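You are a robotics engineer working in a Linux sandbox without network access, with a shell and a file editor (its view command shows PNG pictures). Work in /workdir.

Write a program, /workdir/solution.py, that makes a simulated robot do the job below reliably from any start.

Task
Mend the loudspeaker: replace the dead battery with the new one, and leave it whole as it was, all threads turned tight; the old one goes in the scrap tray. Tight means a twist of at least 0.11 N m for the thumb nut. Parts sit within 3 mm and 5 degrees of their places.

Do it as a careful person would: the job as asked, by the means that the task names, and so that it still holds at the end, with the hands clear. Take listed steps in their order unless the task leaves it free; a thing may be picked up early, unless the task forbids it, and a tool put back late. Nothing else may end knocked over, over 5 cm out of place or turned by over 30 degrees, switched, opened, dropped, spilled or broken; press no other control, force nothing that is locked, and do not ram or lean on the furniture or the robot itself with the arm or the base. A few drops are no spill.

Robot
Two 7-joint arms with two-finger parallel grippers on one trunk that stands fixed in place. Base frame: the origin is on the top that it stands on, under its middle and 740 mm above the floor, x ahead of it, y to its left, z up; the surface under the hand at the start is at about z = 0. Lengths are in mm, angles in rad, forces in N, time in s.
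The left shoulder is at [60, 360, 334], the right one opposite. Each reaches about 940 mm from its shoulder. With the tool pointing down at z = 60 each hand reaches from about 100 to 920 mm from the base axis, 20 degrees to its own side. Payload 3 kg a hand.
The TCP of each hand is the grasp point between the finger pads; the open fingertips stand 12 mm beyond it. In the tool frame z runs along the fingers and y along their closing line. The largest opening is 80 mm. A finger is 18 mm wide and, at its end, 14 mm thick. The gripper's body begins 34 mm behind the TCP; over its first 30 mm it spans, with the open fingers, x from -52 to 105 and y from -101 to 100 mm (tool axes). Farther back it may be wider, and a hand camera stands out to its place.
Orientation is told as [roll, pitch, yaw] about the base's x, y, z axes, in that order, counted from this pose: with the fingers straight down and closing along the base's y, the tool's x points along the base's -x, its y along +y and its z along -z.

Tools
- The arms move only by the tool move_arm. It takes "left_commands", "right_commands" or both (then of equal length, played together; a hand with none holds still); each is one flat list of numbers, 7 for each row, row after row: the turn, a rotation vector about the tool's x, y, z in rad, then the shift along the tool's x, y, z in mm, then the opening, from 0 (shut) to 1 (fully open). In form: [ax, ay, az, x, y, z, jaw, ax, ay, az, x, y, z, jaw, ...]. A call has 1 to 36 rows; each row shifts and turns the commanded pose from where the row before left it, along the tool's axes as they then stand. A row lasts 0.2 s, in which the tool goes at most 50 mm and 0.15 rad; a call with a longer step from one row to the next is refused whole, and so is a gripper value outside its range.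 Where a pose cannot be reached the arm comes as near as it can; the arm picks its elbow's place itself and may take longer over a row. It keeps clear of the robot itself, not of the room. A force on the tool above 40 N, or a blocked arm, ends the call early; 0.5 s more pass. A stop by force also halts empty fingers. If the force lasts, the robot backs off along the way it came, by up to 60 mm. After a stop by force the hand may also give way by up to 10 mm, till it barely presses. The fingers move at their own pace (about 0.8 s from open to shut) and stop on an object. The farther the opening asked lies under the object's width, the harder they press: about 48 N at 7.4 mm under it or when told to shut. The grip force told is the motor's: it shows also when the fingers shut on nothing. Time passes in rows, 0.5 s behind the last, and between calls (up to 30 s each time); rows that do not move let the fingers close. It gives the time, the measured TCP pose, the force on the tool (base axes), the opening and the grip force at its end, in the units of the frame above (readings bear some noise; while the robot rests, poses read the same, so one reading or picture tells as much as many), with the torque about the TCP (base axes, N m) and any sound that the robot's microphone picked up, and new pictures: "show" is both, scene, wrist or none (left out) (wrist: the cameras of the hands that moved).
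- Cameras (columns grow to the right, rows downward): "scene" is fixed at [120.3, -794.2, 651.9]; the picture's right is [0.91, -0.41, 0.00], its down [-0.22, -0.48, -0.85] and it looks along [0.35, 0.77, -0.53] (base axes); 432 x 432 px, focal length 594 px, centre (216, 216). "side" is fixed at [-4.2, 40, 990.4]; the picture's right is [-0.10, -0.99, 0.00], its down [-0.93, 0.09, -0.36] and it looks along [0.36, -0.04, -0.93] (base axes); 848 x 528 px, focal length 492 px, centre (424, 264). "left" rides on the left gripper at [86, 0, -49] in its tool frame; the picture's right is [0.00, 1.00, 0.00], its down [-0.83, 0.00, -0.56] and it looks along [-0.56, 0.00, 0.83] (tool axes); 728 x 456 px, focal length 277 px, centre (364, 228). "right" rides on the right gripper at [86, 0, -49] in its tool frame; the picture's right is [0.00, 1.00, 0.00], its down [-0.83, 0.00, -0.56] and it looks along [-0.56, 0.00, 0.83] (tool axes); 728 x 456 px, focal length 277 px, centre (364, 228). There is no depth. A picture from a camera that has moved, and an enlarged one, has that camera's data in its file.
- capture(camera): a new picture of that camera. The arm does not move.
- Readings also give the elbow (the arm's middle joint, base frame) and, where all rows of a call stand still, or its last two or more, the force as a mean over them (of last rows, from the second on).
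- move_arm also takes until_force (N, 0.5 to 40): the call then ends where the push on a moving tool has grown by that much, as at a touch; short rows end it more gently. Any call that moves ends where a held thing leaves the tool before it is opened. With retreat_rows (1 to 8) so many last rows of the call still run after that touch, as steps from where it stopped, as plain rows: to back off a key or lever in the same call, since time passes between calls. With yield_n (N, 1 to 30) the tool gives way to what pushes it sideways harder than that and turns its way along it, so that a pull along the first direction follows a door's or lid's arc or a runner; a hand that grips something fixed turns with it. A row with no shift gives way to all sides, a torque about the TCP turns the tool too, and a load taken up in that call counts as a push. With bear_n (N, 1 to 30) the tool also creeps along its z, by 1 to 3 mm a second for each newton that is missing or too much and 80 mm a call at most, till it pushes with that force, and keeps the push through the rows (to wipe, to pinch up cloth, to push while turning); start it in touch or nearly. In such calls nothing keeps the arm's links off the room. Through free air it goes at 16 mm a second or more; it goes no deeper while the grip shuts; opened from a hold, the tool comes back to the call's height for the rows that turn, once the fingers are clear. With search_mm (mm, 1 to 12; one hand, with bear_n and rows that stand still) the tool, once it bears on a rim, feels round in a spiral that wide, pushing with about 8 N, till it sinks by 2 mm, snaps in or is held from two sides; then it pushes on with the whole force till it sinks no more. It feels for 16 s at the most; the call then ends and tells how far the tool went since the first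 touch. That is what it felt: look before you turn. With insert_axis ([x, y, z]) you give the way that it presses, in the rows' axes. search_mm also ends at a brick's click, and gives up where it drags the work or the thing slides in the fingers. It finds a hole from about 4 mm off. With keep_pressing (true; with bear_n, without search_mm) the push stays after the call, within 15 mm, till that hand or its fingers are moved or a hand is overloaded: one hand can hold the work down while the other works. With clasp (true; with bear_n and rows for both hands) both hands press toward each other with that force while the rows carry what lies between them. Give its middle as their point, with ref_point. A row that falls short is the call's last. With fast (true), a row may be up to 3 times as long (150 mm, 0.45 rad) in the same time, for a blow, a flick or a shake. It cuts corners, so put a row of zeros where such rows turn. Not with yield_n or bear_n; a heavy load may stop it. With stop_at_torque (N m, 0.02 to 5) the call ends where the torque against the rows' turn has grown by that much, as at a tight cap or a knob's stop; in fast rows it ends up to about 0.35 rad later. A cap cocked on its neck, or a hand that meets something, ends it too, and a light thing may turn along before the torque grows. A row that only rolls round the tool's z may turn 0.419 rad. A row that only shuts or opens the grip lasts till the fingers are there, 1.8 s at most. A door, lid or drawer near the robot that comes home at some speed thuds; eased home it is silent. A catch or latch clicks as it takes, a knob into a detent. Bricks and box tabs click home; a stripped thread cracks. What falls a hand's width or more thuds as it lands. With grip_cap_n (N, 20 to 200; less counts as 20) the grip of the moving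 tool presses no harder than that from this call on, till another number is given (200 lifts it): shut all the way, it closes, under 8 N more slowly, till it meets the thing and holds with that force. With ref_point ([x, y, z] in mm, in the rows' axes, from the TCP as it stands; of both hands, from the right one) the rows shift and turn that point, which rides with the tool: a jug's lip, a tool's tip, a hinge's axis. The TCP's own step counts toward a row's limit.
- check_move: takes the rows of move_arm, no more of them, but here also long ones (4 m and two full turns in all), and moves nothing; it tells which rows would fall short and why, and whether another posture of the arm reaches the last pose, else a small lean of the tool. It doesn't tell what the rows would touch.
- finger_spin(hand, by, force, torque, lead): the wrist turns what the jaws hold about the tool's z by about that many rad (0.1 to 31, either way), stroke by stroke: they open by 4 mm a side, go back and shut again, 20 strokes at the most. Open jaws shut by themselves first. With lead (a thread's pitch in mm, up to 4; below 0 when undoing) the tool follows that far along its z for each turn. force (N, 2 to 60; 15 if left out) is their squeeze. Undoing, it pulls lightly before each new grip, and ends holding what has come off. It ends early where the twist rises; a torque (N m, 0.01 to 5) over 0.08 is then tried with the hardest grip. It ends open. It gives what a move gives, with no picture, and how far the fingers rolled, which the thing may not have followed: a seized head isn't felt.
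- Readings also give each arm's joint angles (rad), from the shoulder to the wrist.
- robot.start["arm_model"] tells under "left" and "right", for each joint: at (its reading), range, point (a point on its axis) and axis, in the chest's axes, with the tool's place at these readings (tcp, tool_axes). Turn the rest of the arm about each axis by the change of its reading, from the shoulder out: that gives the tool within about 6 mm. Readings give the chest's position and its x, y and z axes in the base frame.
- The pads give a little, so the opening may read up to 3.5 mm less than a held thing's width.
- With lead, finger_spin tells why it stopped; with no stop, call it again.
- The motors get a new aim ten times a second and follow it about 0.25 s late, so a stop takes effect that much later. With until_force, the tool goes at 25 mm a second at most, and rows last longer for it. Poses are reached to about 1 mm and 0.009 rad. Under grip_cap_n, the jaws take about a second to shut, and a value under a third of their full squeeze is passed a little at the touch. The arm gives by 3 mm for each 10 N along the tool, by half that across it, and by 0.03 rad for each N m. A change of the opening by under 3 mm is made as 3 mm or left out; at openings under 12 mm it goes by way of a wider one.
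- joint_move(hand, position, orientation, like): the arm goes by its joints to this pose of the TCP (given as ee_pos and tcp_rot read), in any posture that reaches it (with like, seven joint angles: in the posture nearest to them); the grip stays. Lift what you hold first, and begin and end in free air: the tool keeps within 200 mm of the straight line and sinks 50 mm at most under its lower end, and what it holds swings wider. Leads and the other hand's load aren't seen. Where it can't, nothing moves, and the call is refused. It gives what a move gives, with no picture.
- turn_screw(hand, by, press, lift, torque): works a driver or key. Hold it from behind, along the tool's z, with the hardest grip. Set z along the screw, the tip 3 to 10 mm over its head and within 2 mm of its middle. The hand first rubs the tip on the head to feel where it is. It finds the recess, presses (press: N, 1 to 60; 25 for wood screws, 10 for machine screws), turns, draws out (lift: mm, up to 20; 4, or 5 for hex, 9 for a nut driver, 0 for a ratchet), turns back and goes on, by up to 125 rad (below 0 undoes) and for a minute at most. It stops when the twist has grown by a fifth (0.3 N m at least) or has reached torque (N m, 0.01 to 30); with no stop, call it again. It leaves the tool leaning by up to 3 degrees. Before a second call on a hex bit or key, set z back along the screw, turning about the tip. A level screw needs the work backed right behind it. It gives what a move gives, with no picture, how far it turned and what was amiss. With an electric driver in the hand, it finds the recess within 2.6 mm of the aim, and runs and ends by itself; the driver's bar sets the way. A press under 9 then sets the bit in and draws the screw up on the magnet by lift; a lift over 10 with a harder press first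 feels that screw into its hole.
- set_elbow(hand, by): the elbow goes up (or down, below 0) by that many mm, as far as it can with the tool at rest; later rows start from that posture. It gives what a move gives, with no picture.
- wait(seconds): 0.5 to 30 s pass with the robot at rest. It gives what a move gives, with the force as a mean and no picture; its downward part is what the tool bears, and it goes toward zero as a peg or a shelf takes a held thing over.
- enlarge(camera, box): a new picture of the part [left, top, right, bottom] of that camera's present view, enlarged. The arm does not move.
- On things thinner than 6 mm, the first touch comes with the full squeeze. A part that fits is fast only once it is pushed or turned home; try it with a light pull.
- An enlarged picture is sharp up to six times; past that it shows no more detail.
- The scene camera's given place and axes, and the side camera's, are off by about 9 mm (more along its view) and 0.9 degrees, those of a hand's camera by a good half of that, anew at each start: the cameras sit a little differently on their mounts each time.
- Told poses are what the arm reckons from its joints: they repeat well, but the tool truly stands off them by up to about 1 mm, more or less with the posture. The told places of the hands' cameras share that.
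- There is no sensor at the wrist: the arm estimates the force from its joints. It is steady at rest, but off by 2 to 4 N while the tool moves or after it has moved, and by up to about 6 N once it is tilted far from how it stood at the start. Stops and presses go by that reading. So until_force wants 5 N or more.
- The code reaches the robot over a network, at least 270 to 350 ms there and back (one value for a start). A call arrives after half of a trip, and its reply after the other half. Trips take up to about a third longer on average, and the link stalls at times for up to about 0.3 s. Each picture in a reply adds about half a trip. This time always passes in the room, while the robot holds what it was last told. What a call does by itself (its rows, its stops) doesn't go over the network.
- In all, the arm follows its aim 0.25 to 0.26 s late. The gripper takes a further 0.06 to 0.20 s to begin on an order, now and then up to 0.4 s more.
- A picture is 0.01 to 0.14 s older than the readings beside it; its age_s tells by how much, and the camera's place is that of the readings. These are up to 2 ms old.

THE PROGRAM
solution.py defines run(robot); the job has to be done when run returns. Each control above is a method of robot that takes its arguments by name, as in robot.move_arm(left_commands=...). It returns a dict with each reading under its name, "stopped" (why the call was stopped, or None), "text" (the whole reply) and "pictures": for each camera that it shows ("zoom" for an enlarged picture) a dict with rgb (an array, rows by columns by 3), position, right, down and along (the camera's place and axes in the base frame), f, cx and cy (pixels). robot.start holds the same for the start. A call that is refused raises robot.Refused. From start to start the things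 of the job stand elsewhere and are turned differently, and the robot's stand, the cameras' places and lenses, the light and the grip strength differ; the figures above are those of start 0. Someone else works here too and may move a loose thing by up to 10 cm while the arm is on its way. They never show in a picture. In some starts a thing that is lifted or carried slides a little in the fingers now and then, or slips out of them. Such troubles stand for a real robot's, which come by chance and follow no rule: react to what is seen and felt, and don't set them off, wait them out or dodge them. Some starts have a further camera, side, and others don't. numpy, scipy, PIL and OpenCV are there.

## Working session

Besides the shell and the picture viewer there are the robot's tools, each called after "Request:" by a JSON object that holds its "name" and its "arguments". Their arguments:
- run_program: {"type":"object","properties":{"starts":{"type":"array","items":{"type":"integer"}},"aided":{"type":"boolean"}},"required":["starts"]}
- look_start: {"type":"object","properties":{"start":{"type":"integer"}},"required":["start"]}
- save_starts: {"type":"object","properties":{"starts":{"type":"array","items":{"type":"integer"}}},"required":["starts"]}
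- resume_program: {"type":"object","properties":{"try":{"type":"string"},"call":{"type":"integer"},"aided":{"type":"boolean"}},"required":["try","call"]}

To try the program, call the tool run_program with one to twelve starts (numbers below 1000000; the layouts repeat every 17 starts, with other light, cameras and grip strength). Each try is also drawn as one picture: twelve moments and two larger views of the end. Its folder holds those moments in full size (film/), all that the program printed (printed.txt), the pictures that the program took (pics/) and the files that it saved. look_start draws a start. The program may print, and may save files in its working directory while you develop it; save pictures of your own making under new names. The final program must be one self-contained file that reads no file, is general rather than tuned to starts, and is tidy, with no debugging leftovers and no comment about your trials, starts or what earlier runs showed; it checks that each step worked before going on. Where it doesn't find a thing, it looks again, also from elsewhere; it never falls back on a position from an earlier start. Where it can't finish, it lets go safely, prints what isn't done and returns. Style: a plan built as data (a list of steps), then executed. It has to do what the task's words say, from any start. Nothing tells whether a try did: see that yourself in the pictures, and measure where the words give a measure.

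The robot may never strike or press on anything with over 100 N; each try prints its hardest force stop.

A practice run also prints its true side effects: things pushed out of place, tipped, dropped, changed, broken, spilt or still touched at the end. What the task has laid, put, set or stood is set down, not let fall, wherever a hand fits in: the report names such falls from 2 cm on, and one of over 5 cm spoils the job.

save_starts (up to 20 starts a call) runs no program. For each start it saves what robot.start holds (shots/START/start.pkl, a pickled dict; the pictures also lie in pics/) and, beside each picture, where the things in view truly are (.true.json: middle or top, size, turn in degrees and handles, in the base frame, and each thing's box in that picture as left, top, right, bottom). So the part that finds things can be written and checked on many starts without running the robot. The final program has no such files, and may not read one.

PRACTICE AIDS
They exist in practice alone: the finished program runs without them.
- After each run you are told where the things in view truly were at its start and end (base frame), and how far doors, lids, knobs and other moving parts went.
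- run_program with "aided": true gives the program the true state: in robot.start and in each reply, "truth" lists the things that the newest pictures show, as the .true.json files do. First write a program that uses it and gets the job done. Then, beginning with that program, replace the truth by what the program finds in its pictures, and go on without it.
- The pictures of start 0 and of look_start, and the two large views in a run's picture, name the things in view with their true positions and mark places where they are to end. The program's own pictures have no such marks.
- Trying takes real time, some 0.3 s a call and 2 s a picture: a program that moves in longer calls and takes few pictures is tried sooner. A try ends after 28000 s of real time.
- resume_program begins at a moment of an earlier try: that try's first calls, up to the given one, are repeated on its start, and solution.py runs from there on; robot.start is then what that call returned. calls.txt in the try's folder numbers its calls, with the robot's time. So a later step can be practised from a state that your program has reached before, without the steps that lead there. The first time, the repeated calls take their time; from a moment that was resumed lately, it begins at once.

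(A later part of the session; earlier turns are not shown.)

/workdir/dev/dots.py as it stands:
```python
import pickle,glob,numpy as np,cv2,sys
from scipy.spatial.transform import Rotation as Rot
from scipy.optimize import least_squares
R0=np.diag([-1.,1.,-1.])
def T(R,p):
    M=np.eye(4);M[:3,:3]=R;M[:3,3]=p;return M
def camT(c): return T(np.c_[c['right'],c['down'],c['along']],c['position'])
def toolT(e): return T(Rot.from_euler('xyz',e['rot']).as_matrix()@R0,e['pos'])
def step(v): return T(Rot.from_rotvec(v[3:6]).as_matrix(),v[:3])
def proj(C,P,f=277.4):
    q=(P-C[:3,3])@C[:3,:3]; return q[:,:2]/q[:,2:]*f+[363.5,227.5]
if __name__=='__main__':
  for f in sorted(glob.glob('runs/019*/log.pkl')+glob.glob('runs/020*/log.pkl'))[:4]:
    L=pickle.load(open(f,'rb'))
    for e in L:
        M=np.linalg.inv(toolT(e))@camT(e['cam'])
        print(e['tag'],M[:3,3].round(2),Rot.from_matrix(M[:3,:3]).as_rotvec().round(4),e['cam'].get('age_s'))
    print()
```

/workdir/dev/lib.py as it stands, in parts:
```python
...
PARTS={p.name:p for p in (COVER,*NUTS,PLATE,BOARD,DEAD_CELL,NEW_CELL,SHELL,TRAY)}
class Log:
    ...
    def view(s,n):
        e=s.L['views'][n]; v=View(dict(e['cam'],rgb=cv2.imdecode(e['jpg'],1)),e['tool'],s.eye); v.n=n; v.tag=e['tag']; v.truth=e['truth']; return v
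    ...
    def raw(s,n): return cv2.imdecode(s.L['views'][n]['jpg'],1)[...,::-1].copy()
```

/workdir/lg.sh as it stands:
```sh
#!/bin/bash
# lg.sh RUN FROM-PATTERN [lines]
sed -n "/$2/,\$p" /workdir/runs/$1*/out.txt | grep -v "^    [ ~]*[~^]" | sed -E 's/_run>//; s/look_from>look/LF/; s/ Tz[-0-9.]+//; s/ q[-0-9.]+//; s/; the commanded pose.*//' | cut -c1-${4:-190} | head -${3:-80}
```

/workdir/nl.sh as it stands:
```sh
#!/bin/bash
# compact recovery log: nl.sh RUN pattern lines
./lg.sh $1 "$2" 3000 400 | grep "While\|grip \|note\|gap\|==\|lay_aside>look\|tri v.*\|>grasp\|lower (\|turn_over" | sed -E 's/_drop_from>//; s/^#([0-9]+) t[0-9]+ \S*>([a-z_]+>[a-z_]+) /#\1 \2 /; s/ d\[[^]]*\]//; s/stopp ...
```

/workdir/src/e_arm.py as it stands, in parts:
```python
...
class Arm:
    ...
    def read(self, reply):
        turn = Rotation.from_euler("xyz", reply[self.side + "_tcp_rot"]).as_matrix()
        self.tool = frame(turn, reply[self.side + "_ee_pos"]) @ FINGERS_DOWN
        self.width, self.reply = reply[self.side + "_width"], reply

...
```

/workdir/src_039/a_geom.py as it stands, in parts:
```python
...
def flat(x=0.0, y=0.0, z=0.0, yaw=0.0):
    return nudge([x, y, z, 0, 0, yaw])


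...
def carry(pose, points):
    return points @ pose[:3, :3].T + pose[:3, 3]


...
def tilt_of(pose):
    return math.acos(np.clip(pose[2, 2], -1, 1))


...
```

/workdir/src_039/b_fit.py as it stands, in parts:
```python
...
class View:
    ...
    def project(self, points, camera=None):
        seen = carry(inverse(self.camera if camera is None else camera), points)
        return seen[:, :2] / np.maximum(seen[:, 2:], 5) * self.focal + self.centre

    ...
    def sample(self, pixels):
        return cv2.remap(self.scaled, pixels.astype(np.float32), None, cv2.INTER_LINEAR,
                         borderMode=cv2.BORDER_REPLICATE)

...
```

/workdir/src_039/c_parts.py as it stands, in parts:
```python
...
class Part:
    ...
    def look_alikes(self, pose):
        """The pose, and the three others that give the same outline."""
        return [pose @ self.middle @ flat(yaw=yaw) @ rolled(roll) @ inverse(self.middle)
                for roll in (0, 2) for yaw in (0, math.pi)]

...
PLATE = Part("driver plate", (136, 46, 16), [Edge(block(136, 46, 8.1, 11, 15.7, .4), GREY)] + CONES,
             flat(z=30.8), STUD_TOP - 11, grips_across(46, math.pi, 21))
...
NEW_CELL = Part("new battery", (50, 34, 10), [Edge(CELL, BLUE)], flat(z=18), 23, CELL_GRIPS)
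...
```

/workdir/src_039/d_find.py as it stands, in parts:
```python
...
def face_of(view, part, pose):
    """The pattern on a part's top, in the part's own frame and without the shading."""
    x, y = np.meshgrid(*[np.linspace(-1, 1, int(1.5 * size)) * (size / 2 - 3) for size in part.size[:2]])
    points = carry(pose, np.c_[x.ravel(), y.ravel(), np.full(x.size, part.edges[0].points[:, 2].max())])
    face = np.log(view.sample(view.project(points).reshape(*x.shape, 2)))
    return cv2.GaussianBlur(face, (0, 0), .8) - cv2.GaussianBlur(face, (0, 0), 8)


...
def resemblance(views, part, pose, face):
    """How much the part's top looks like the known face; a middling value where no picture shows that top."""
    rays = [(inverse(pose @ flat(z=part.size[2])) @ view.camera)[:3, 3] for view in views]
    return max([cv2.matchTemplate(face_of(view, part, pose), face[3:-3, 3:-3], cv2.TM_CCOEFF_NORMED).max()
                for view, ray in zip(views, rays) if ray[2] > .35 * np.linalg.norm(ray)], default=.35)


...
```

```bash
cd /workdir; ./lg.sh 044_start73 "DROPPING new" 48 200; echo ------; ./nl.sh 044_start79 "DROPPING driver" 44 200
```

```text
While DROPPING new battery (282.0 190.9 64.9 | -113.7 t0.0)
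#122 t473 fit>insert>lower>_drop_from>LF>look (317.8 230.1 81.9 | 90.4 t0.3) d[-0.0, 0.4, -0.2] F[1.1, 1.2, -0.3] w0.0
While trying to put in the new battery: the new battery slipped out of the fingers.
#123 t478 survey>look_down>_drop_from>LF (337.2 133.8 359.9 | 90.2 t17.0) d[-0.6, -0.1, -0.1] F[0.3, 2.0, -0.3] w80.0
     spot v56 scrap tray (265.4 -36.9 -0.0 | -2.6 t0.0)
     spot v56 cover (200.0 169.0 -0.0 | -88.9 t0.0)
     spot v56 right nut NOT SEEN
     spot v56 left nut NOT SEEN
     spot v56 driver plate (460.8 -10.6 -0.0 | -89.4 t0.0)
     spot v56 board (401.0 229.7 -0.0 | -89.4 t0.0)
#124 t482 recover>locate>look_down>_drop_from>LF (317.8 198.5 319.7 | 90.2 t16.9) d[0.1, 0.2, -0.3] F[0.9, 2.5, 0.8] w80.0
#125 t485 recover>locate>look_down>_drop_from>LF (287.6 288.0 320.4 | 90.2 t17.0) d[-0.1, -0.3, 0.4] F[1.4, 1.7, -1.3] w80.0
#126 t488 recover>locate>look_down>_drop_from>LF (367.4 107.7 319.5 | 90.2 t16.9) d[-0.3, -0.6, -0.5] F[1.6, 1.8, 0.4] w80.0
     tri v57 new battery ['(246.7 211.1 6.9 | 91.8 t7.8) a1.00', '(355.2 223.3 3.1 | 78.1 t84.1) a0.87', '(281.6 240.8 3.8 | 73.5 t95.9) a0.85'] TRUE [([247.0, 211.0, 5.0], -89.0, 180, [0.0, 10.0])]
#127 t497 recover>locate>look_round>_drop_from>LF (246.8 211.2 97.0 | 89.9 t0.1) d[0.1, 0.1, 0.1] F[2.7, 1.2, -0.3] w80.0
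#128 t502 recover>locate>look_round>_drop_from>LF (247.2 211.0 96.9 | -150.2 t0.3) d[0.5, -0.1, -0.0] F[1.4, 1.9, 0.4] w80.0
#129 t509 recover>locate>look_round>_drop_from>LF (247.9 211.6 96.7 | 0.0 t0.0) d[1.2, 0.5, -0.2] F[0.5, 1.7, 1.6] w80.0
     tri v60 new battery ['(247.2 210.6 5.2 | 90.4 t1.0) a0.72'] TRUE [([247.0, 211.0, 5.0], -89.0, 180, [0.0, 10.0])]
     note new battery (247.3 210.6 0.0 | -89.6 t0.0)
#130 t519 fit>bring>inspect_speaker>_drop_from>LF (317.7 259.2 102.7 | 90.0 t25.8) d[0.1, -0.7, -0.3] F[0.4, 2.4, 0.7] w80.0
     fit v63 shell (317.8 229.9 3.0 | -89.7 t0.0) -> (317.8 230.0 3.0 | -90.0 t0.0) a0.98 TRUE [318.0, 230.0] -90.0 0 z3.0
     grip 26 0 False
#131 t523 fit>bring>fetch>inspect>_drop_from>LF (253.9 210.9 77.6 | 0.3 t0.2) d[-0.4, 0.2, 0.3] F[0.7, 2.1, 0.0] w80.0
     fit v64 new battery (247.3 210.6 0.0 | -89.6 t0.0) -> (247.2 210.9 0.0 | -89.8 t0.0) a0.43 TRUE [247.0, 211.0] -89.0 180 z0.0
#132 t528 fit>bring>fetch>inspect>find>look_down>_drop_from>LF (300.0 178.6 320.3 | 89.9 t17.2) d[0.0, -0.0, 0.3] F[1.8, 2.5, -1.5] w80.0
     spot v65 new battery (246.8 212.3 -0.0 | -89.4 t0.0)
     grip 26 0 False
#133 t533 fit>bring>fetch>inspect>_drop_from>LF (253.9 212.5 76.9 | 0.7 t0.3) d[0.1, 0.1, -0.4] F[-0.2, 2.2, 1.2] w80.0
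     fit v66 new battery (246.8 212.3 -0.0 | -89.4 t0.0) -> (247.4 210.9 -0.0 | -89.3 t0.0) a0.44 TRUE [247.0, 211.0] -89.0 180 z0.0
#134 t538 fit>bring>fetch>inspect>find>look_down>_drop_from>LF (300.0 179.9 320.2 | 89.8 t17.1) d[0.0, -0.4, 0.2] F[1.5, 3.2, -0.3] w80.0
     spot v67 new battery (246.5 211.7 -0.0 | -89.5 t0.0)
     grip 26 0 False
#135 t543 fit>bring>fetch>inspect>_drop_from>LF (253.9 212.1 76.7 | 0.6 t0.1) d[0.4, 0.3, -0.6] F[0.5, 1.0, 1.6] w80.0
     fit v68 new battery (246.5 211.7 -0.0 | -89.5 t0.0) -> (247.6 210.7 -0.0 | -89.9 t0.0) a0.42 TRUE [247.0, 211.0] -89.0 180 z0.0
#136 t548 fit>bring>fetch>inspect>find>look_down>_drop_from>LF (299.8 179.8 319.4 | 90.0 t17.1) d[-0.2, 0.1, -0.6] F[0.3, 3.2, -0.5] w80.0
     spot v69 new battery (246.9 211.4 -0.0 | -89.5 t0.0)
     grip 26 0 False
#137 t553 fit>bring>fetch>inspect>_drop_from>LF (253.9 211.1 77.3 | 0.6 t0.3) d[0.0, -0.3, 0.0] F[0.5, 2.2, -1.0] w80.0
     fit v70 new battery (246.9 211.4 -0.0 | -89.5 t0.0) -> (247.4 210.8 0.0 | -89.0 t0.0) a0.43 TRUE [247.0, 211.0] -89.0 180 z0.0
#138 t558 fit>bring>fetch>inspect>find>look_down>_drop_from>LF (299.9 178.5 319.9 | 90.0 t17.4) d[-0.1, -0.9, -0.1] F[1.5, 2.8, -1.4] w80.0
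     spot v71 new battery (246.4 211.3 -0.0 | -89.1 t0.0)
     grip 26 0 False
#139 t563 fit>bring>fetch>inspect>_drop_from>LF (253.2 211.5 77.2 | 0.8 t0.2) d[-0.2, 0.0, -0.1] F[-0.4, 2.7, 1.7] w80.0
     fit v72 new battery (246.4 211.3 -0.0 | -89.1 t0.0) -> (247.3 210.3 -0.0 | -89.1 t0.0) a0.42 TRUE [247.0, 211.0] -89.0 180 z0.0
#140 t568 fit>bring>fetch>inspect>find>look_down>_drop_from>LF (300.0 179.3 320.3 | 89.8 t16.8) d[0.0, -0.0, 0.3] F[1.7, 2.2, -0.6] w80.0
     spot v73 new battery (246.5 212.0 -0.0 | -89.6 t0.0)
     grip 26 0 False
#141 t573 fit>bring>fetch>inspect>_drop_from>LF (253.9 212.2 77.0 | 0.3 t0.2) d[0.4, 0.1, -0.3] F[1.2, 1.6, -1.5] w80.0
------
While DROPPING driver plate (339.9 -13.1 73 | -51.7 t0.1)
While trying to take out the driver plate: the driver plate slipped out of the fingers.
     tri v49 driver plate ['(346 -27 18.5 | 141.8 t30.7) a0.95', '(303.7 8.6 8.3 | -158.1 t143.5) a0.51', '(387.2 -59 18.4 | 142.2 t30.6) a0.48'] TRUE [<345, -30, 12 y-38 t30>]
     tri v52 driver plate ['(346.7 -27.6 16.7 | 142 t29.8) a0.98'] TRUE [<345, -30, 12 y-38 t30>]
     note driver plate (342.7 -32.8 5.1 | -38 t29.8)
     grip 5 0 False
     grip 5 0 False
#139 set_right>grasp (324.5 -0.5 31.5 | -38 t29.4) F[-0.6, 0.6, 2.7] w55.9 TOUCH
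While trying to take out the driver plate: the fingers met something on their way to the driver plate.
     grip 6 0 False
     grip 6 0 False
== take out the board
#144 take_out>grasp (316.6 130.3 43.4 | -0.3 t0) F[0.1, -0.4, 2.6] w22.4
#145 grasp>look (316.5 130.3 43.5 | -0.3 t0) F[0.1, -0.4, 2.6] w11
#147 touch_down>lower (400.3 141.2 14.6 | -0.3 t0.1) F[0, 0.9, 10.2] w11
     gap 0.1
#149 lay_aside>look (399.8 139.9 75.5 | -0.3 t0.1) F[0.3, -0.1, 1.7] w20.9
== put the dead battery in the scrap tray
#152 take_out>grasp (316.4 130.6 34.9 | 89.9 t0.1) F[-0.3, 1.6, 1.7] w44.1
#153 grasp>look (316.5 130.6 34.8 | 89.9 t0) F[0.5, 1.5, 1.5] w32.7
#156 t604 scrap>lower (295.6 -105.9 20.9 | 71.7 t0.1) F[-0.5, 0.2, 1.5] w32.7 TOUCH
     gap 0.1
== put in the new battery
     grip 3 0 False
     grip 0 0 True
     grip 0 0 True
#163 fetch>grasp (397 24 16.9 | 25.9 t0.4) F[-0.4, 0, 2.9] w43.7
#164 grasp>look (397 23.9 17 | 25.9 t0.4) F[-0.3, 0, 3.1] w32.7
#166 insert>lower (316.6 130.3 35.1 | 90.2 t0.3) F[0.7, 0.3, 3.3] w32.7 TOUCH
     gap 0.1
== put back the board
     grip 0 0 True
     grip 0 0 True
#172 fetch>grasp (399.9 139.7 14.4 | -0.1 t0.2) F[-0.1, 0.6, 2.3] w22
#173 grasp>look (399.8 139.7 14.5 | -0.1 t0.2) F[-0.1, 0.6, 2.2] w11
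#175 insert>lower (317.6 130.1 43.5 | -0.1 t0.1) F[0.5, 0.3, 3.3] w11 TOUCH
     gap -0
== put back the driver plate
     grip 0 0 True
     grip 0 0 True
     grip 0 0 True
     grip 0 0 True
#182 set_right>grasp (352.1 -20.9 31.7 | 142 t29.7) F[-0.4, 0.7, 4] w55.5 TOUCH
While trying to put back the driver plate: the fingers met something on their way to the driver plate.
```

```bash
cd /workdir; ./nl.sh 044_start81 "DROPPING driver" 40 200; echo -----;  ./lg.sh 044_start77 "DROPPING left" 3000 230 | grep -B22 -A3 "passed its limit" | head -40
```

```text
While DROPPING driver plate (312.8 86.1 67.8 | -89.9 t0.1)
While trying to put back the driver plate: the driver plate slipped out of the fingers.
     tri v93 driver plate ['(240.9 105.6 4.5 | 101.9 t169.8) a0.98', '(292.2 47.7 18.6 | 0.3 t117.4) a0.57', '(242.8 47.6 6.5 | 128.3 t166.9) a0.46'] TRUE [<241, 106, 8 y-89 t180>]
     tri v96 driver plate ['(240.3 106.1 2.9 | 80.3 t175.9) a0.63'] TRUE [<241, 106, 8 y-89 t180>]
     note driver plate (239.4 106.1 16.2 | -99.7 t175.9)
     grip 102 2 True
     grip 102 2 True
#200 set_right>grasp (239.8 47.2 53.3 | 92.2 t17.1) F[-0.3, 0.7, 4.5] w55.6 TOUCH
While trying to put back the driver plate: the fingers met something on their way to the driver plate.
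     grip 108 2 False
     grip 108 2 False
     grip 108 2 False
     grip 108 2 False
#206 set_right>grasp (240.3 47.7 53.5 | -87.9 t17.5) F[-0.3, -1.2, 4.7] w55.6 TOUCH
While trying to put back the driver plate: the fingers met something on their way to the driver plate.
     grip 118 2 False
     grip 118 2 False
     grip 118 2 False
     grip 118 2 False
#212 set_right>grasp (239.9 48.9 54.5 | -87.5 t34) F[-0.3, 0.8, 2.6] w55.6 TOUCH
While trying to put back the driver plate: the fingers met something on their way to the driver plate.
     grip 102 2 True
     grip 84 2 True
     grip 84 2 True
     grip 102 2 True
     grip 102 2 True
     grip 102 2 True
     grip 102 2 True
     grip 102 2 True
#220 set_right>grasp (240.8 50.5 54.6 | 92 t17.2) F[-0.6, 0.9, 4.4] w55.6 TOUCH
While trying to put back the driver plate: the fingers met something on their way to the driver plate.
     grip 108 2 False
     grip 108 2 False
     grip 108 2 False
     grip 108 2 False
#226 set_right>grasp (240.4 47.1 53.4 | -88.1 t17.5) F[0.2, -0.2, 4] w55.6 TOUCH
While trying to put back the driver plate: the fingers met something on their way to the driver plate.
     grip 118 2 False
     grip 118 2 False
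     grip 118 2 False
-----
#206 t773 screw_on>insert>lower>_drop_from>LF (317.9 188.4 81.0 | -118.7 t0.0) d[0.0, 0.1, -0.5] F[0.2, -0.1, 0.8] w17.0
     fit v95 left nut (318.2 188.9 67.1 | 62.7 t0.1) -> (318.3 189.0 67.2 | 62.7 t0.1) a0.78 TRUE [318.0, 189.0] -167.0 0 z67.0
     fit v95 left nut (318.2 188.9 67.1 | 62.7 t0.1) -> (318.2 188.9 67.1 | 62.7 t0.1) a0.78 TRUE [318.0, 189.0] -167.0 0 z67.0
#207 t776 screw_on>insert>lower (317.9 188.1 65.4 | -118.7 t0.2) d[0.0, -0.2, 5.0] F[-0.8, 3.7, 2.8] w17.0 stopped in row 12: TOUCH
     gap 0.0
#208 t778 screw_on>let_go (318.0 188.1 65.4 | -118.7 t0.2) d[0.1, -0.2, 0.0] F[-0.6, 3.9, 2.2] w26.9
#209 t779 screw_on>tighten>stroke (318.8 188.8 65.1 | -118.7 t0.2) d[0.7, 0.2, -0.6] F[-0.4, 3.7, 1.4] w26.9
#210 t783 screw_on>tighten>stroke (317.8 188.5 65.3 | -22.0 t0.2) d[-0.3, -0.1, 0.2] F[0.4, 0.8, 1.5] w17.0
#211 t787 screw_on>tighten>stroke (317.8 189.0 65.7 | -118.5 t0.2) d[-0.3, 0.4, 0.6] F[0.0, -1.4, 1.8] w26.9
#212 t790 screw_on>tighten>stroke (318.1 188.5 65.3 | -22.3 t0.3) d[-0.0, -0.1, 0.8] F[-2.1, -1.2, 1.5] w17.0
#213 t794 screw_on>tighten>stroke (318.1 188.6 65.6 | -118.4 t0.3) d[-0.0, -0.0, 1.1] F[-2.5, 0.0, -0.5] w26.9
#214 t798 screw_on>tighten>stroke (318.1 188.4 65.2 | -22.2 t0.2) d[-0.0, -0.2, 1.3] F[-1.8, 0.1, 2.0] w16.7
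#215 t802 screw_on>tighten>stroke (318.2 188.3 64.7 | -118.4 t0.2) d[0.1, -0.3, 0.8] F[0.2, 1.9, -0.7] w27.5
#216 t806 screw_on>tighten>stroke (318.1 188.3 64.4 | -22.0 t0.1) d[-0.0, -0.3, 1.0] F[-0.2, -0.8, 0.9] w16.7
#217 t810 screw_on>tighten>stroke (318.3 188.9 64.3 | -118.4 t0.3) d[0.2, 0.3, 0.9] F[-0.4, -0.8, 1.0] w26.9
#218 t813 screw_on>tighten>stroke (317.8 187.9 64.5 | 61.6 t0.0) d[-0.3, -0.7, 1.7] F[-1.1, -0.5, 2.1] w16.7 stopped in row 10: TWIST
#219 t816 screw_on>tighten>stroke (318.2 188.8 62.2 | -118.3 t0.2) d[0.1, 0.2, -0.8] F[-0.4, 0.0, 0.1] w26.9
#220 t820 screw_on>tighten>stroke (318.2 188.1 62.7 | -21.9 t0.2) d[0.1, -0.5, 0.3] F[0.0, 1.4, 0.8] w17.0
#221 t824 screw_on>tighten>stroke (318.3 188.4 63.1 | -118.4 t0.0) d[0.2, -0.2, 0.7] F[-1.2, -1.4, -0.7] w26.9
#222 t828 screw_on>tighten>stroke (318.0 188.2 62.7 | -22.3 t0.2) d[-0.1, -0.4, 0.9] F[-1.1, 0.1, -0.5] w16.7
#223 t831 screw_on>tighten>stroke (318.1 188.5 62.5 | -118.2 t0.2) d[-0.0, -0.1, 0.7] F[-1.0, 2.7, 0.9] w26.5
#224 t835 screw_on>tighten>stroke (317.7 188.2 62.5 | -22.1 t0.2) d[-0.4, -0.4, 1.3] F[-0.6, 0.5, 0.4] w16.7
#225 t836 screw_on>tighten>stroke (318.2 188.5 62.8 | -22.0 t0.3) d[0.1, -0.1, 1.6] F[-0.4, 0.0, 0.0] w26.5 stopped in row 1: the force on the tool passed its limit at 40 N (the readings are from after the stop)
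While trying to screw the left nut tight: the arm was stopped: stopped in row 1 (right hand): the force on the tool passed its limit at 40 N (the readings are from after the stop)
#226 t842 survey>look_down>_drop_from>LF (338.6 35.0 360.3 | 90.0 t17.4) d[0.2, 0.4, 0.3] F[-2.1, 2.0, 0.6] w79.9
     spot v96 scrap tray (430.0 -92.0 0.0 | 167.8 t0.0)
     spot v96 cover (208.1 126.1 0.0 | -90.1 t0.0)
```

```bash
cd /workdir; cat dev/lib.py | head -60; grep -n "fit v.*driver plate" runs/044_start79/out.txt | sed -n 8,30p | cut -c1-200
```

```text
import sys,time,pickle,glob,os; sys.path.insert(0,'dev')
exec(''.join(open('src/'+f).read() for f in sorted(os.listdir('src')) if f[0] in 'abcdefg'))
import dots
np.set_printoptions(suppress=True,linewidth=170,legacy='1.25')
NOM=frame(Rotation.from_rotvec([-0.468,-0.468,1.5196]).as_matrix(),[86.0,0,-48.3])
_c=open('dev/cal.py').read(); exec(_c[_c.index('def draw'):_c.index('def shapefit')])
_c=open('dev/shapes.py').read(); exec(_c[_c.index('def joint'):_c.rindex('if __name__')])
def crop(v,items,pad=15,W=560,reach=3):
    q=np.vstack([v.project(carry(p,e[0].points)) for e,p in items]); a=np.clip(q.min(0)-pad,0,v.size-2).astype(int); b=np.clip(q.max(0)+pad,a+2,v.size).astype(int)
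    return draw(v,items,reach=reach,box=(*a,*b),scale=max(1,min(6,int(W/max(b-a)))))
def survey_set(f):
    L=pickle.load(open(f,'rb')); eye=Eye(L[0]['cam'],dots.toolT(L[0]))
    mk=lambda e:View(dict(e['cam'],rgb=e['rgb']),dots.toolT(e),eye)
    v=mk(L[1]); eye.learn_table(v); V=[mk(e) for e in L]
    T={o['name']:flat(*o['centre'][:2],o['foot_top_z'][0],np.radians(o['yaw'])) for e in L for o in e['truth'] if 'centre' in o}
    cov=eye.calibrate(V[3:],T['grille cover'])
    return V,T,cov
SETS=sorted(glob.glob('runs/019*/log.pkl')+glob.glob('runs/02[01]*/log.pkl'))
PARTS={p.name:p for p in (COVER,*NUTS,PLATE,BOARD,DEAD_CELL,NEW_CELL,SHELL,TRAY)}
class Log:
    def __init__(s,run):
        s.dir=glob.glob('runs/'+run+'*')[0] if not os.path.isdir('runs/'+run) else 'runs/'+run
        s.L=pickle.load(open(s.dir+'/log.pkl','rb')); s.eye=Eye.__new__(Eye); s.eye.mount=s.L['mount']; s.eye.table_colour=s.L['table']; s.fits=s.L['fits']
    def view(s,n):
        e=s.L['views'][n]; v=View(dict(e['cam'],rgb=cv2.imdecode(e['jpg'],1)),e['tool'],s.eye); v.n=n; v.tag=e['tag']; v.truth=e['truth']; return v
    def fit(s,n,k=0): return [f for f in s.fits if f['view']==n][k]
    def crop(s,n,k=0,**kw):
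        f=s.fit(n,k); im=crop(s.view(n),[(PARTS[f['part']].edges,f['pose'])],**kw).copy(); cv2.putText(im,'%s v%d %.2f'%(s.dir[5:],n,f['agreement']),(3,16),0,.5,(0,0,255),1); return im
    def raw(s,n): return cv2.imdecode(s.L['views'][n]['jpg'],1)[...,::-1].copy()
157:     fit v34 driver plate (317.5 131.3 30.8 | -90.0 t0.0) -> (316.9 131.3 32.0 | -89.7 t0.6) a0.50 TRUE [317.0, 130.0] -90.0 1 z31.0
158:     fit v33 driver plate (317.5 131.3 30.8 | -90.0 t0.0) -> (316.5 131.3 30.9 | -89.8 t0.1) a0.50 TRUE [317.0, 131.0] -90.0 0 z31.0
164:     fit v36 driver plate (317.5 131.3 30.8 | -90.0 t0.0) -> (316.6 131.6 30.9 | -90.4 t0.1) a0.49 TRUE [317.0, 131.0] -90.0 0 z31.0
165:     fit v35 driver plate (317.5 131.3 30.8 | -90.0 t0.0) -> (316.8 131.6 31.0 | -90.4 t0.2) a0.50 TRUE [317.0, 131.0] -90.0 0 z31.0
198:     fit v46 driver plate (317.5 131.3 30.8 | -90.0 t0.0) -> (317.0 131.0 30.8 | -90.4 t0.0) a0.98 TRUE [317.0, 131.0] -90.0 0 z31.0
201:     fit v47 driver plate (317.0 131.0 30.8 | -90.4 t0.0) -> (317.2 130.6 30.8 | -90.3 t0.0) a0.88 TRUE [317.0, 131.0] -90.0 0 z30.0
202:     fit v47 driver plate (317.2 130.6 30.8 | -90.3 t0.0) -> (317.2 130.7 30.7 | -90.3 t0.1) a0.88 TRUE [317.0, 131.0] -90.0 0 z30.0
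224:     fit v55 driver plate (342.7 -32.8 5.1 | -38.0 t29.8) -> (342.4 -33.2 5.1 | -37.7 t29.8) a0.98 TRUE [345.0, -30.0] -38.0 30 z-6.0
236:     fit v57 driver plate (342.4 -33.2 5.1 | -37.7 t29.8) -> (342.4 -33.2 5.1 | -37.8 t29.8) a1.00 TRUE [345.0, -30.0] -38.0 30 z-6.0
347:     fit v84 driver plate (342.4 -33.2 5.1 | -37.8 t29.8) -> (342.0 -33.0 5.1 | -38.0 t29.8) a0.99 TRUE [345.0, -30.0] -38.0 30 z-6.0
351:     fit v85 driver plate (342.0 -33.0 5.1 | -38.0 t29.8) -> (342.2 -33.2 5.1 | -38.0 t29.8) a0.98 TRUE [345.0, -30.0] -38.0 30 z-6.0
365:     fit v88 driver plate (342.2 -33.2 5.1 | -38.0 t29.8) -> (342.5 -33.2 5.1 | -37.8 t29.8) a0.96 TRUE [345.0, -30.0] -38.0 30 z-6.0
369:     fit v89 driver plate (342.5 -33.2 5.1 | -37.8 t29.8) -> (342.5 -32.9 5.1 | -37.9 t29.8) a1.00 TRUE [345.0, -30.0] -38.0 30 z-6.0
382:     fit v92 driver plate (342.5 -32.9 5.1 | -37.9 t29.8) -> (342.5 -32.9 5.1 | -37.8 t29.8) a1.00 TRUE [345.0, -30.0] -38.0 30 z-6.0
386:     fit v93 driver plate (342.5 -32.9 5.1 | -37.8 t29.8) -> (342.5 -32.9 5.1 | -37.8 t29.8) a1.00 TRUE [345.0, -30.0] -38.0 30 z-6.0
399:     fit v96 driver plate (342.5 -32.9 5.1 | -37.8 t29.8) -> (342.8 -33.0 5.1 | -37.8 t29.8) a0.94 TRUE [345.0, -30.0] -38.0 30 z-6.0
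403:     fit v97 driver plate (342.8 -33.0 5.1 | -37.8 t29.8) -> (342.8 -33.0 5.1 | -37.8 t29.8) a0.93 TRUE [345.0, -30.0] -38.0 30 z-6.0
417:     fit v100 driver plate (342.8 -33.0 5.1 | -37.8 t29.8) -> (342.5 -32.9 5.1 | -38.1 t29.8) a0.95 TRUE [345.0, -30.0] -38.0 30 z-6.0
421:     fit v101 driver plate (342.5 -32.9 5.1 | -38.1 t29.8) -> (342.3 -32.9 5.1 | -38.1 t29.8) a0.95 TRUE [345.0, -30.0] -38.0 30 z-6.0
434:     fit v104 driver plate (342.3 -32.9 5.1 | -38.1 t29.8) -> (342.4 -33.2 5.1 | -38.1 t29.8) a1.00 TRUE [345.0, -30.0] -38.0 30 z-6.0
438:     fit v105 driver plate (342.4 -33.2 5.1 | -38.1 t29.8) -> (342.4 -33.0 5.1 | -38.2 t29.8) a1.00 TRUE [345.0, -30.0] -38.0 30 z-6.0
452:     fit v108 driver plate (342.4 -33.0 5.1 | -38.2 t29.8) -> (342.6 -32.8 5.1 | -38.2 t29.8) a1.00 TRUE [345.0, -30.0] -38.0 30 z-6.0
456:     fit v109 driver plate (342.6 -32.8 5.1 | -38.2 t29.8) -> (342.4 -32.9 5.1 | -38.1 t29.8) a1.00 TRUE [345.0, -30.0] -38.0 30 z-6.0
```

```bash
cd /workdir; python - <<'E'
exec(open('dev/lib.py').read())
a=Log('044_start73'); b=Log('044_start79'); c=Log('044_start81')
ims=[a.raw(60),a.raw(64),b.raw(52),b.raw(84),c.raw(96),c.raw(97)]
cv2.imwrite('/tmp/a.png',np.vstack([np.hstack(ims[i:i+2]) for i in (0,2,4)]))
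E
```

```text
(no output)
```

View /tmp/a.png

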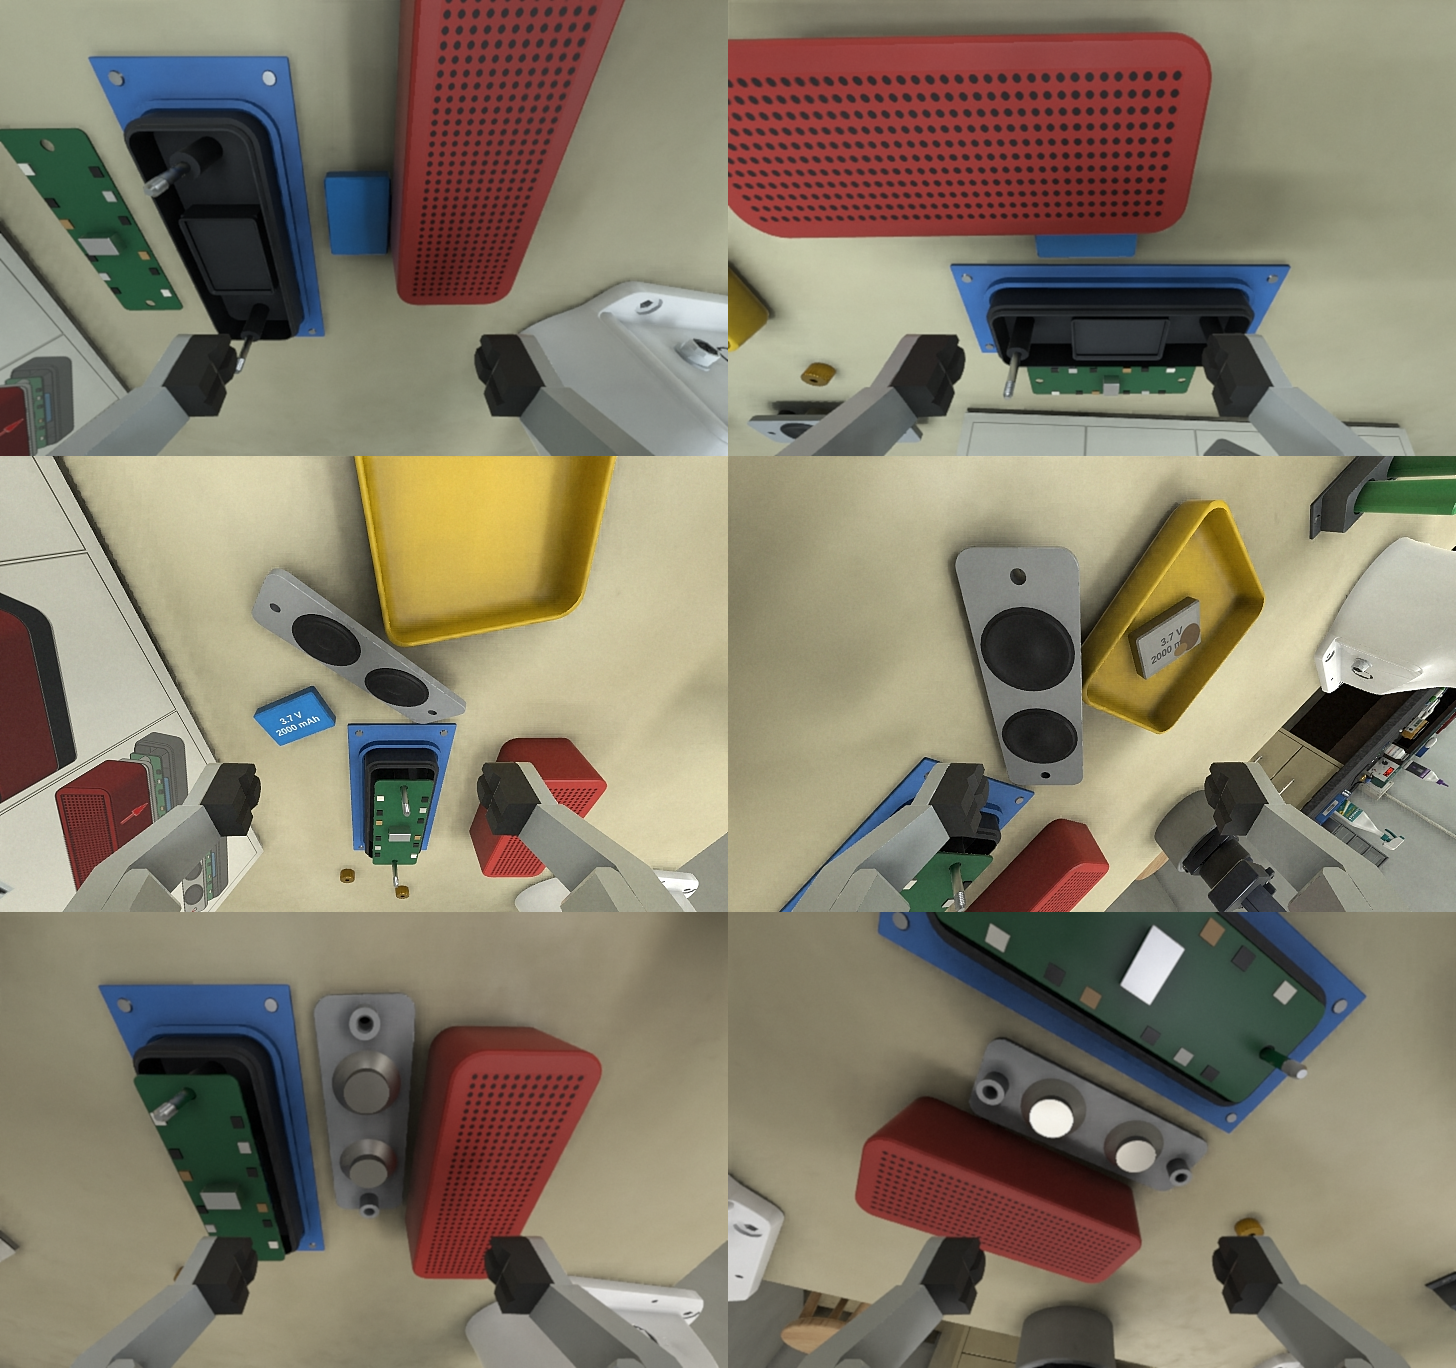

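```bash
cd /workdir; python - <<'E'
exec(open('dev/lib.py').read())
a=Log('044_start73')
f=[f for f in a.fits if f['part']=='new battery'][0]; v=a.view(f['view']); face=face_of(v,NEW_CELL,f['pose'])
V=[a.view(n) for n in (60,61,62)]
p=flat(247.2,210.6,0,np.radians(90.4))
print([round(float(resemblance(V,NEW_CELL,o,face)),2) for o in NEW_CELL.look_alikes(p)], [round(float(face_of(v,NEW_CELL,p)[3:-3,3:-3].std()),3) for v in V], face[3:-3,3:-3].std())
ims=[face]+[face_of(v,NEW_CELL,p) for v in V]
cv2.imwrite('/tmp/a.png',cv2.resize(np.hstack([np.clip(128+300*i,0,255).astype(np.uint8) for i in ims]),None,fx=4,fy=4))
E
grep -n "^#13[5-9] \|^#19[5-9] " runs/044_start79/out.txt | cut -c1-140 | head -5;  grep -n "^#19[5-9] " runs/044_start81/out.txt | cut -c1-140; sed -n 138,139p runs/044_start79/calls.txt
```

```text
[0.11, 0.44, 0.35, 0.35] [0.024, 0.108, 0.151] 0.19877665
217:#135 t504 _run>recover>locate>look_round>_drop_from>look_from>look (345.4 -27.2 108.8 | 89.8 t0.3) d[-0.6, -0.2, 0.3] F[1.0, 1.9, 1.9] T
218:#136 t509 _run>recover>locate>look_round>_drop_from>look_from>look (345.3 -27.0 108.4 | -150.2 t0.2) d[-0.7, -0.0, -0.1] F[0.1, -0.2, 1.
219:#137 t517 _run>recover>locate>look_round>_drop_from>look_from>look (345.7 -27.3 108.2 | -30.0 t0.2) d[-0.3, -0.3, -0.3] F[-0.5, 0.6, 1.4
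223:#138 t528 _run>recover>set_right>inspect>_drop_from>look_from>look (322.6 -3.2 84.8 | -37.7 t30.0) d[-0.4, -0.4, -0.4] F[-0.3, -0.4, 1.5
226:#139 t533 _run>recover>set_right>grasp (324.5 -0.5 31.5 | -38.0 t29.4) d[1.9, 2.8, 6.3] F[-0.6, 0.6, 2.7] Tz0.07 w55.9 q-0.0 stopped in 
384:#195 t756 _run>recover>locate>look_down>_drop_from>look_from>look (367.8 8.5 320.0 | 90.0 t17.2) d[-0.2, 0.1, 0.0] F[-0.5, 0.8, 0.8] Tz0
386:#196 t768 _run>recover>locate>look_round>_drop_from>look_from>look (240.7 106.3 95.1 | 90.0 t0.1) d[-0.2, 0.7, 0.6] F[-1.0, 0.4, 1.0] Tz
387:#197 t773 _run>recover>locate>look_round>_drop_from>look_from>look (241.0 105.8 93.9 | -150.0 t0.3) d[0.1, 0.2, -0.6] F[-1.5, 0.4, 0.8] 
388:#198 t781 _run>recover>locate>look_round>_drop_from>look_from>look (241.0 105.8 94.7 | -30.0 t0.1) d[0.1, 0.2, 0.2] F[0.0, 0.5, 1.0] Tz0
392:#199 t794 _run>recover>set_right>inspect>_drop_from>look_from>look (241.4 48.2 75.7 | 92.7 t17.0) d[-0.2, 0.0, 0.4] F[-0.8, -0.1, 0.7] T
138 528.1 s move_arm
139 532.9 s move_arm
```

View /tmp/a.png

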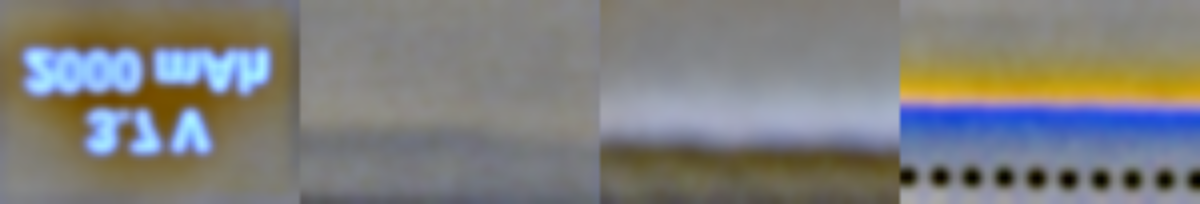

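```bash
cd /workdir; cat > dev/t_face.py <<'E'
exec(open('dev/lib.py').read())
def raw(view, part, pose):
    x, y = np.meshgrid(*[np.linspace(-1, 1, int(1.5 * size)) * (size / 2 - 3) for size in part.size[:2]])
    points = carry(pose, np.c_[x.ravel(), y.ravel(), np.full(x.size, part.edges[0].points[:, 2].max())])
    return np.log(view.sample(view.project(points).reshape(*x.shape, 2)))
bp=lambda f,s:cv2.GaussianBlur(f,(0,0),.8)-cv2.GaussianBlur(f,(0,0),s)
def m(a,b,s): return float(cv2.matchTemplate(bp(a,s),bp(b,s)[3:-3,3:-3],cv2.TM_CCOEFF_NORMED).max())
R={}
for d in sorted(glob.glob('runs/038*')+glob.glob('runs/044*')+glob.glob('runs/034*')):
    a=Log(d[5:])
    for name in ('new battery','board','driver plate','cover'):
        P=PARTS[name]; F=[f for f in a.fits if f['part']==name and f['tag'].endswith(('inspect','inspect_speaker')) and f['agreement']>.55 and tilt_of(f['pose'])<.6]
        if len(F)<2: continue
        ref=raw(a.view(F[0]['view']),P,F[0]['pose'])
        for f in F[1:]:
            v=a.view(f['view']); o=[raw(v,P,q) for q in P.look_alikes(f['pose'])[:2]]
            R.setdefault(name,[]).append([x for s in (8,4,2.5) for x in sorted(m(q,ref,s) for q in o)[::-1]])
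for k,v in R.items(): print(k,len(v)); print(np.percentile(v,[0,10,50,100],axis=0).round(2))
a=Log('044_start73'); f=[f for f in a.fits if f['part']=='new battery'][0]; ref=raw(a.view(f['view']),NEW_CELL,f['pose'])
p=flat(247.2,210.6,0,np.radians(90.4))
for s in (8,4,2.5): print(s,[round(m(raw(a.view(n),NEW_CELL,q),ref,s),2) for n in (60,61,62,64) for q in NEW_CELL.look_alikes(p)[:2]])
a=Log('044_start81'); f=[f for f in a.fits if f['part']=='driver plate'][0]; ref=raw(a.view(f['view']),PLATE,f['pose'])
p=flat(241,106,-11,np.radians(91))
for s in (8,4,2.5): print(s,[round(m(raw(a.view(n),PLATE,q),ref,s),2) for n in (96,97,98) for q in PLATE.look_alikes(p)[:2]])
E
python dev/t_face.py
```

```text
new battery 30
[[0.96 0.25 0.95 0.26 0.92 0.19]
 [0.97 0.26 0.95 0.28 0.94 0.21]
 [0.98 0.29 0.97 0.33 0.96 0.28]
 [1.   0.35 0.99 0.4  0.99 0.35]]
board 37
[[0.77 0.42 0.69 0.46 0.63 0.47]
 [0.82 0.43 0.77 0.47 0.75 0.48]
 [0.86 0.46 0.83 0.5  0.82 0.51]
 [0.99 0.57 0.98 0.6  0.96 0.59]]
driver plate 125
[[0.66 0.64 0.62 0.6  0.59 0.56]
 [0.75 0.71 0.72 0.68 0.7  0.67]
 [0.85 0.8  0.85 0.77 0.83 0.74]
 [0.98 0.84 0.97 0.83 0.95 0.82]]
cover 27
[[0.87 0.78 0.88 0.79 0.89 0.78]
 [0.91 0.81 0.91 0.81 0.91 0.81]
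 [0.95 0.84 0.96 0.84 0.96 0.84]
 [0.99 0.91 0.99 0.92 0.99 0.92]]
8 [0.02, 0.05, 0.11, 0.44, 0.0, 0.23, -0.09, 0.1]
4 [0.02, 0.05, 0.11, 0.37, 0.1, 0.13, -0.02, 0.1]
2.5 [0.03, 0.06, 0.1, 0.29, 0.1, 0.09, 0.04, 0.14]
8 [0.19, 0.17, 0.23, 0.16, 0.25, 0.19]
4 [0.16, 0.17, 0.2, 0.12, 0.18, 0.12]
2.5 [0.11, 0.13, 0.17, 0.09, 0.14, 0.09]
```

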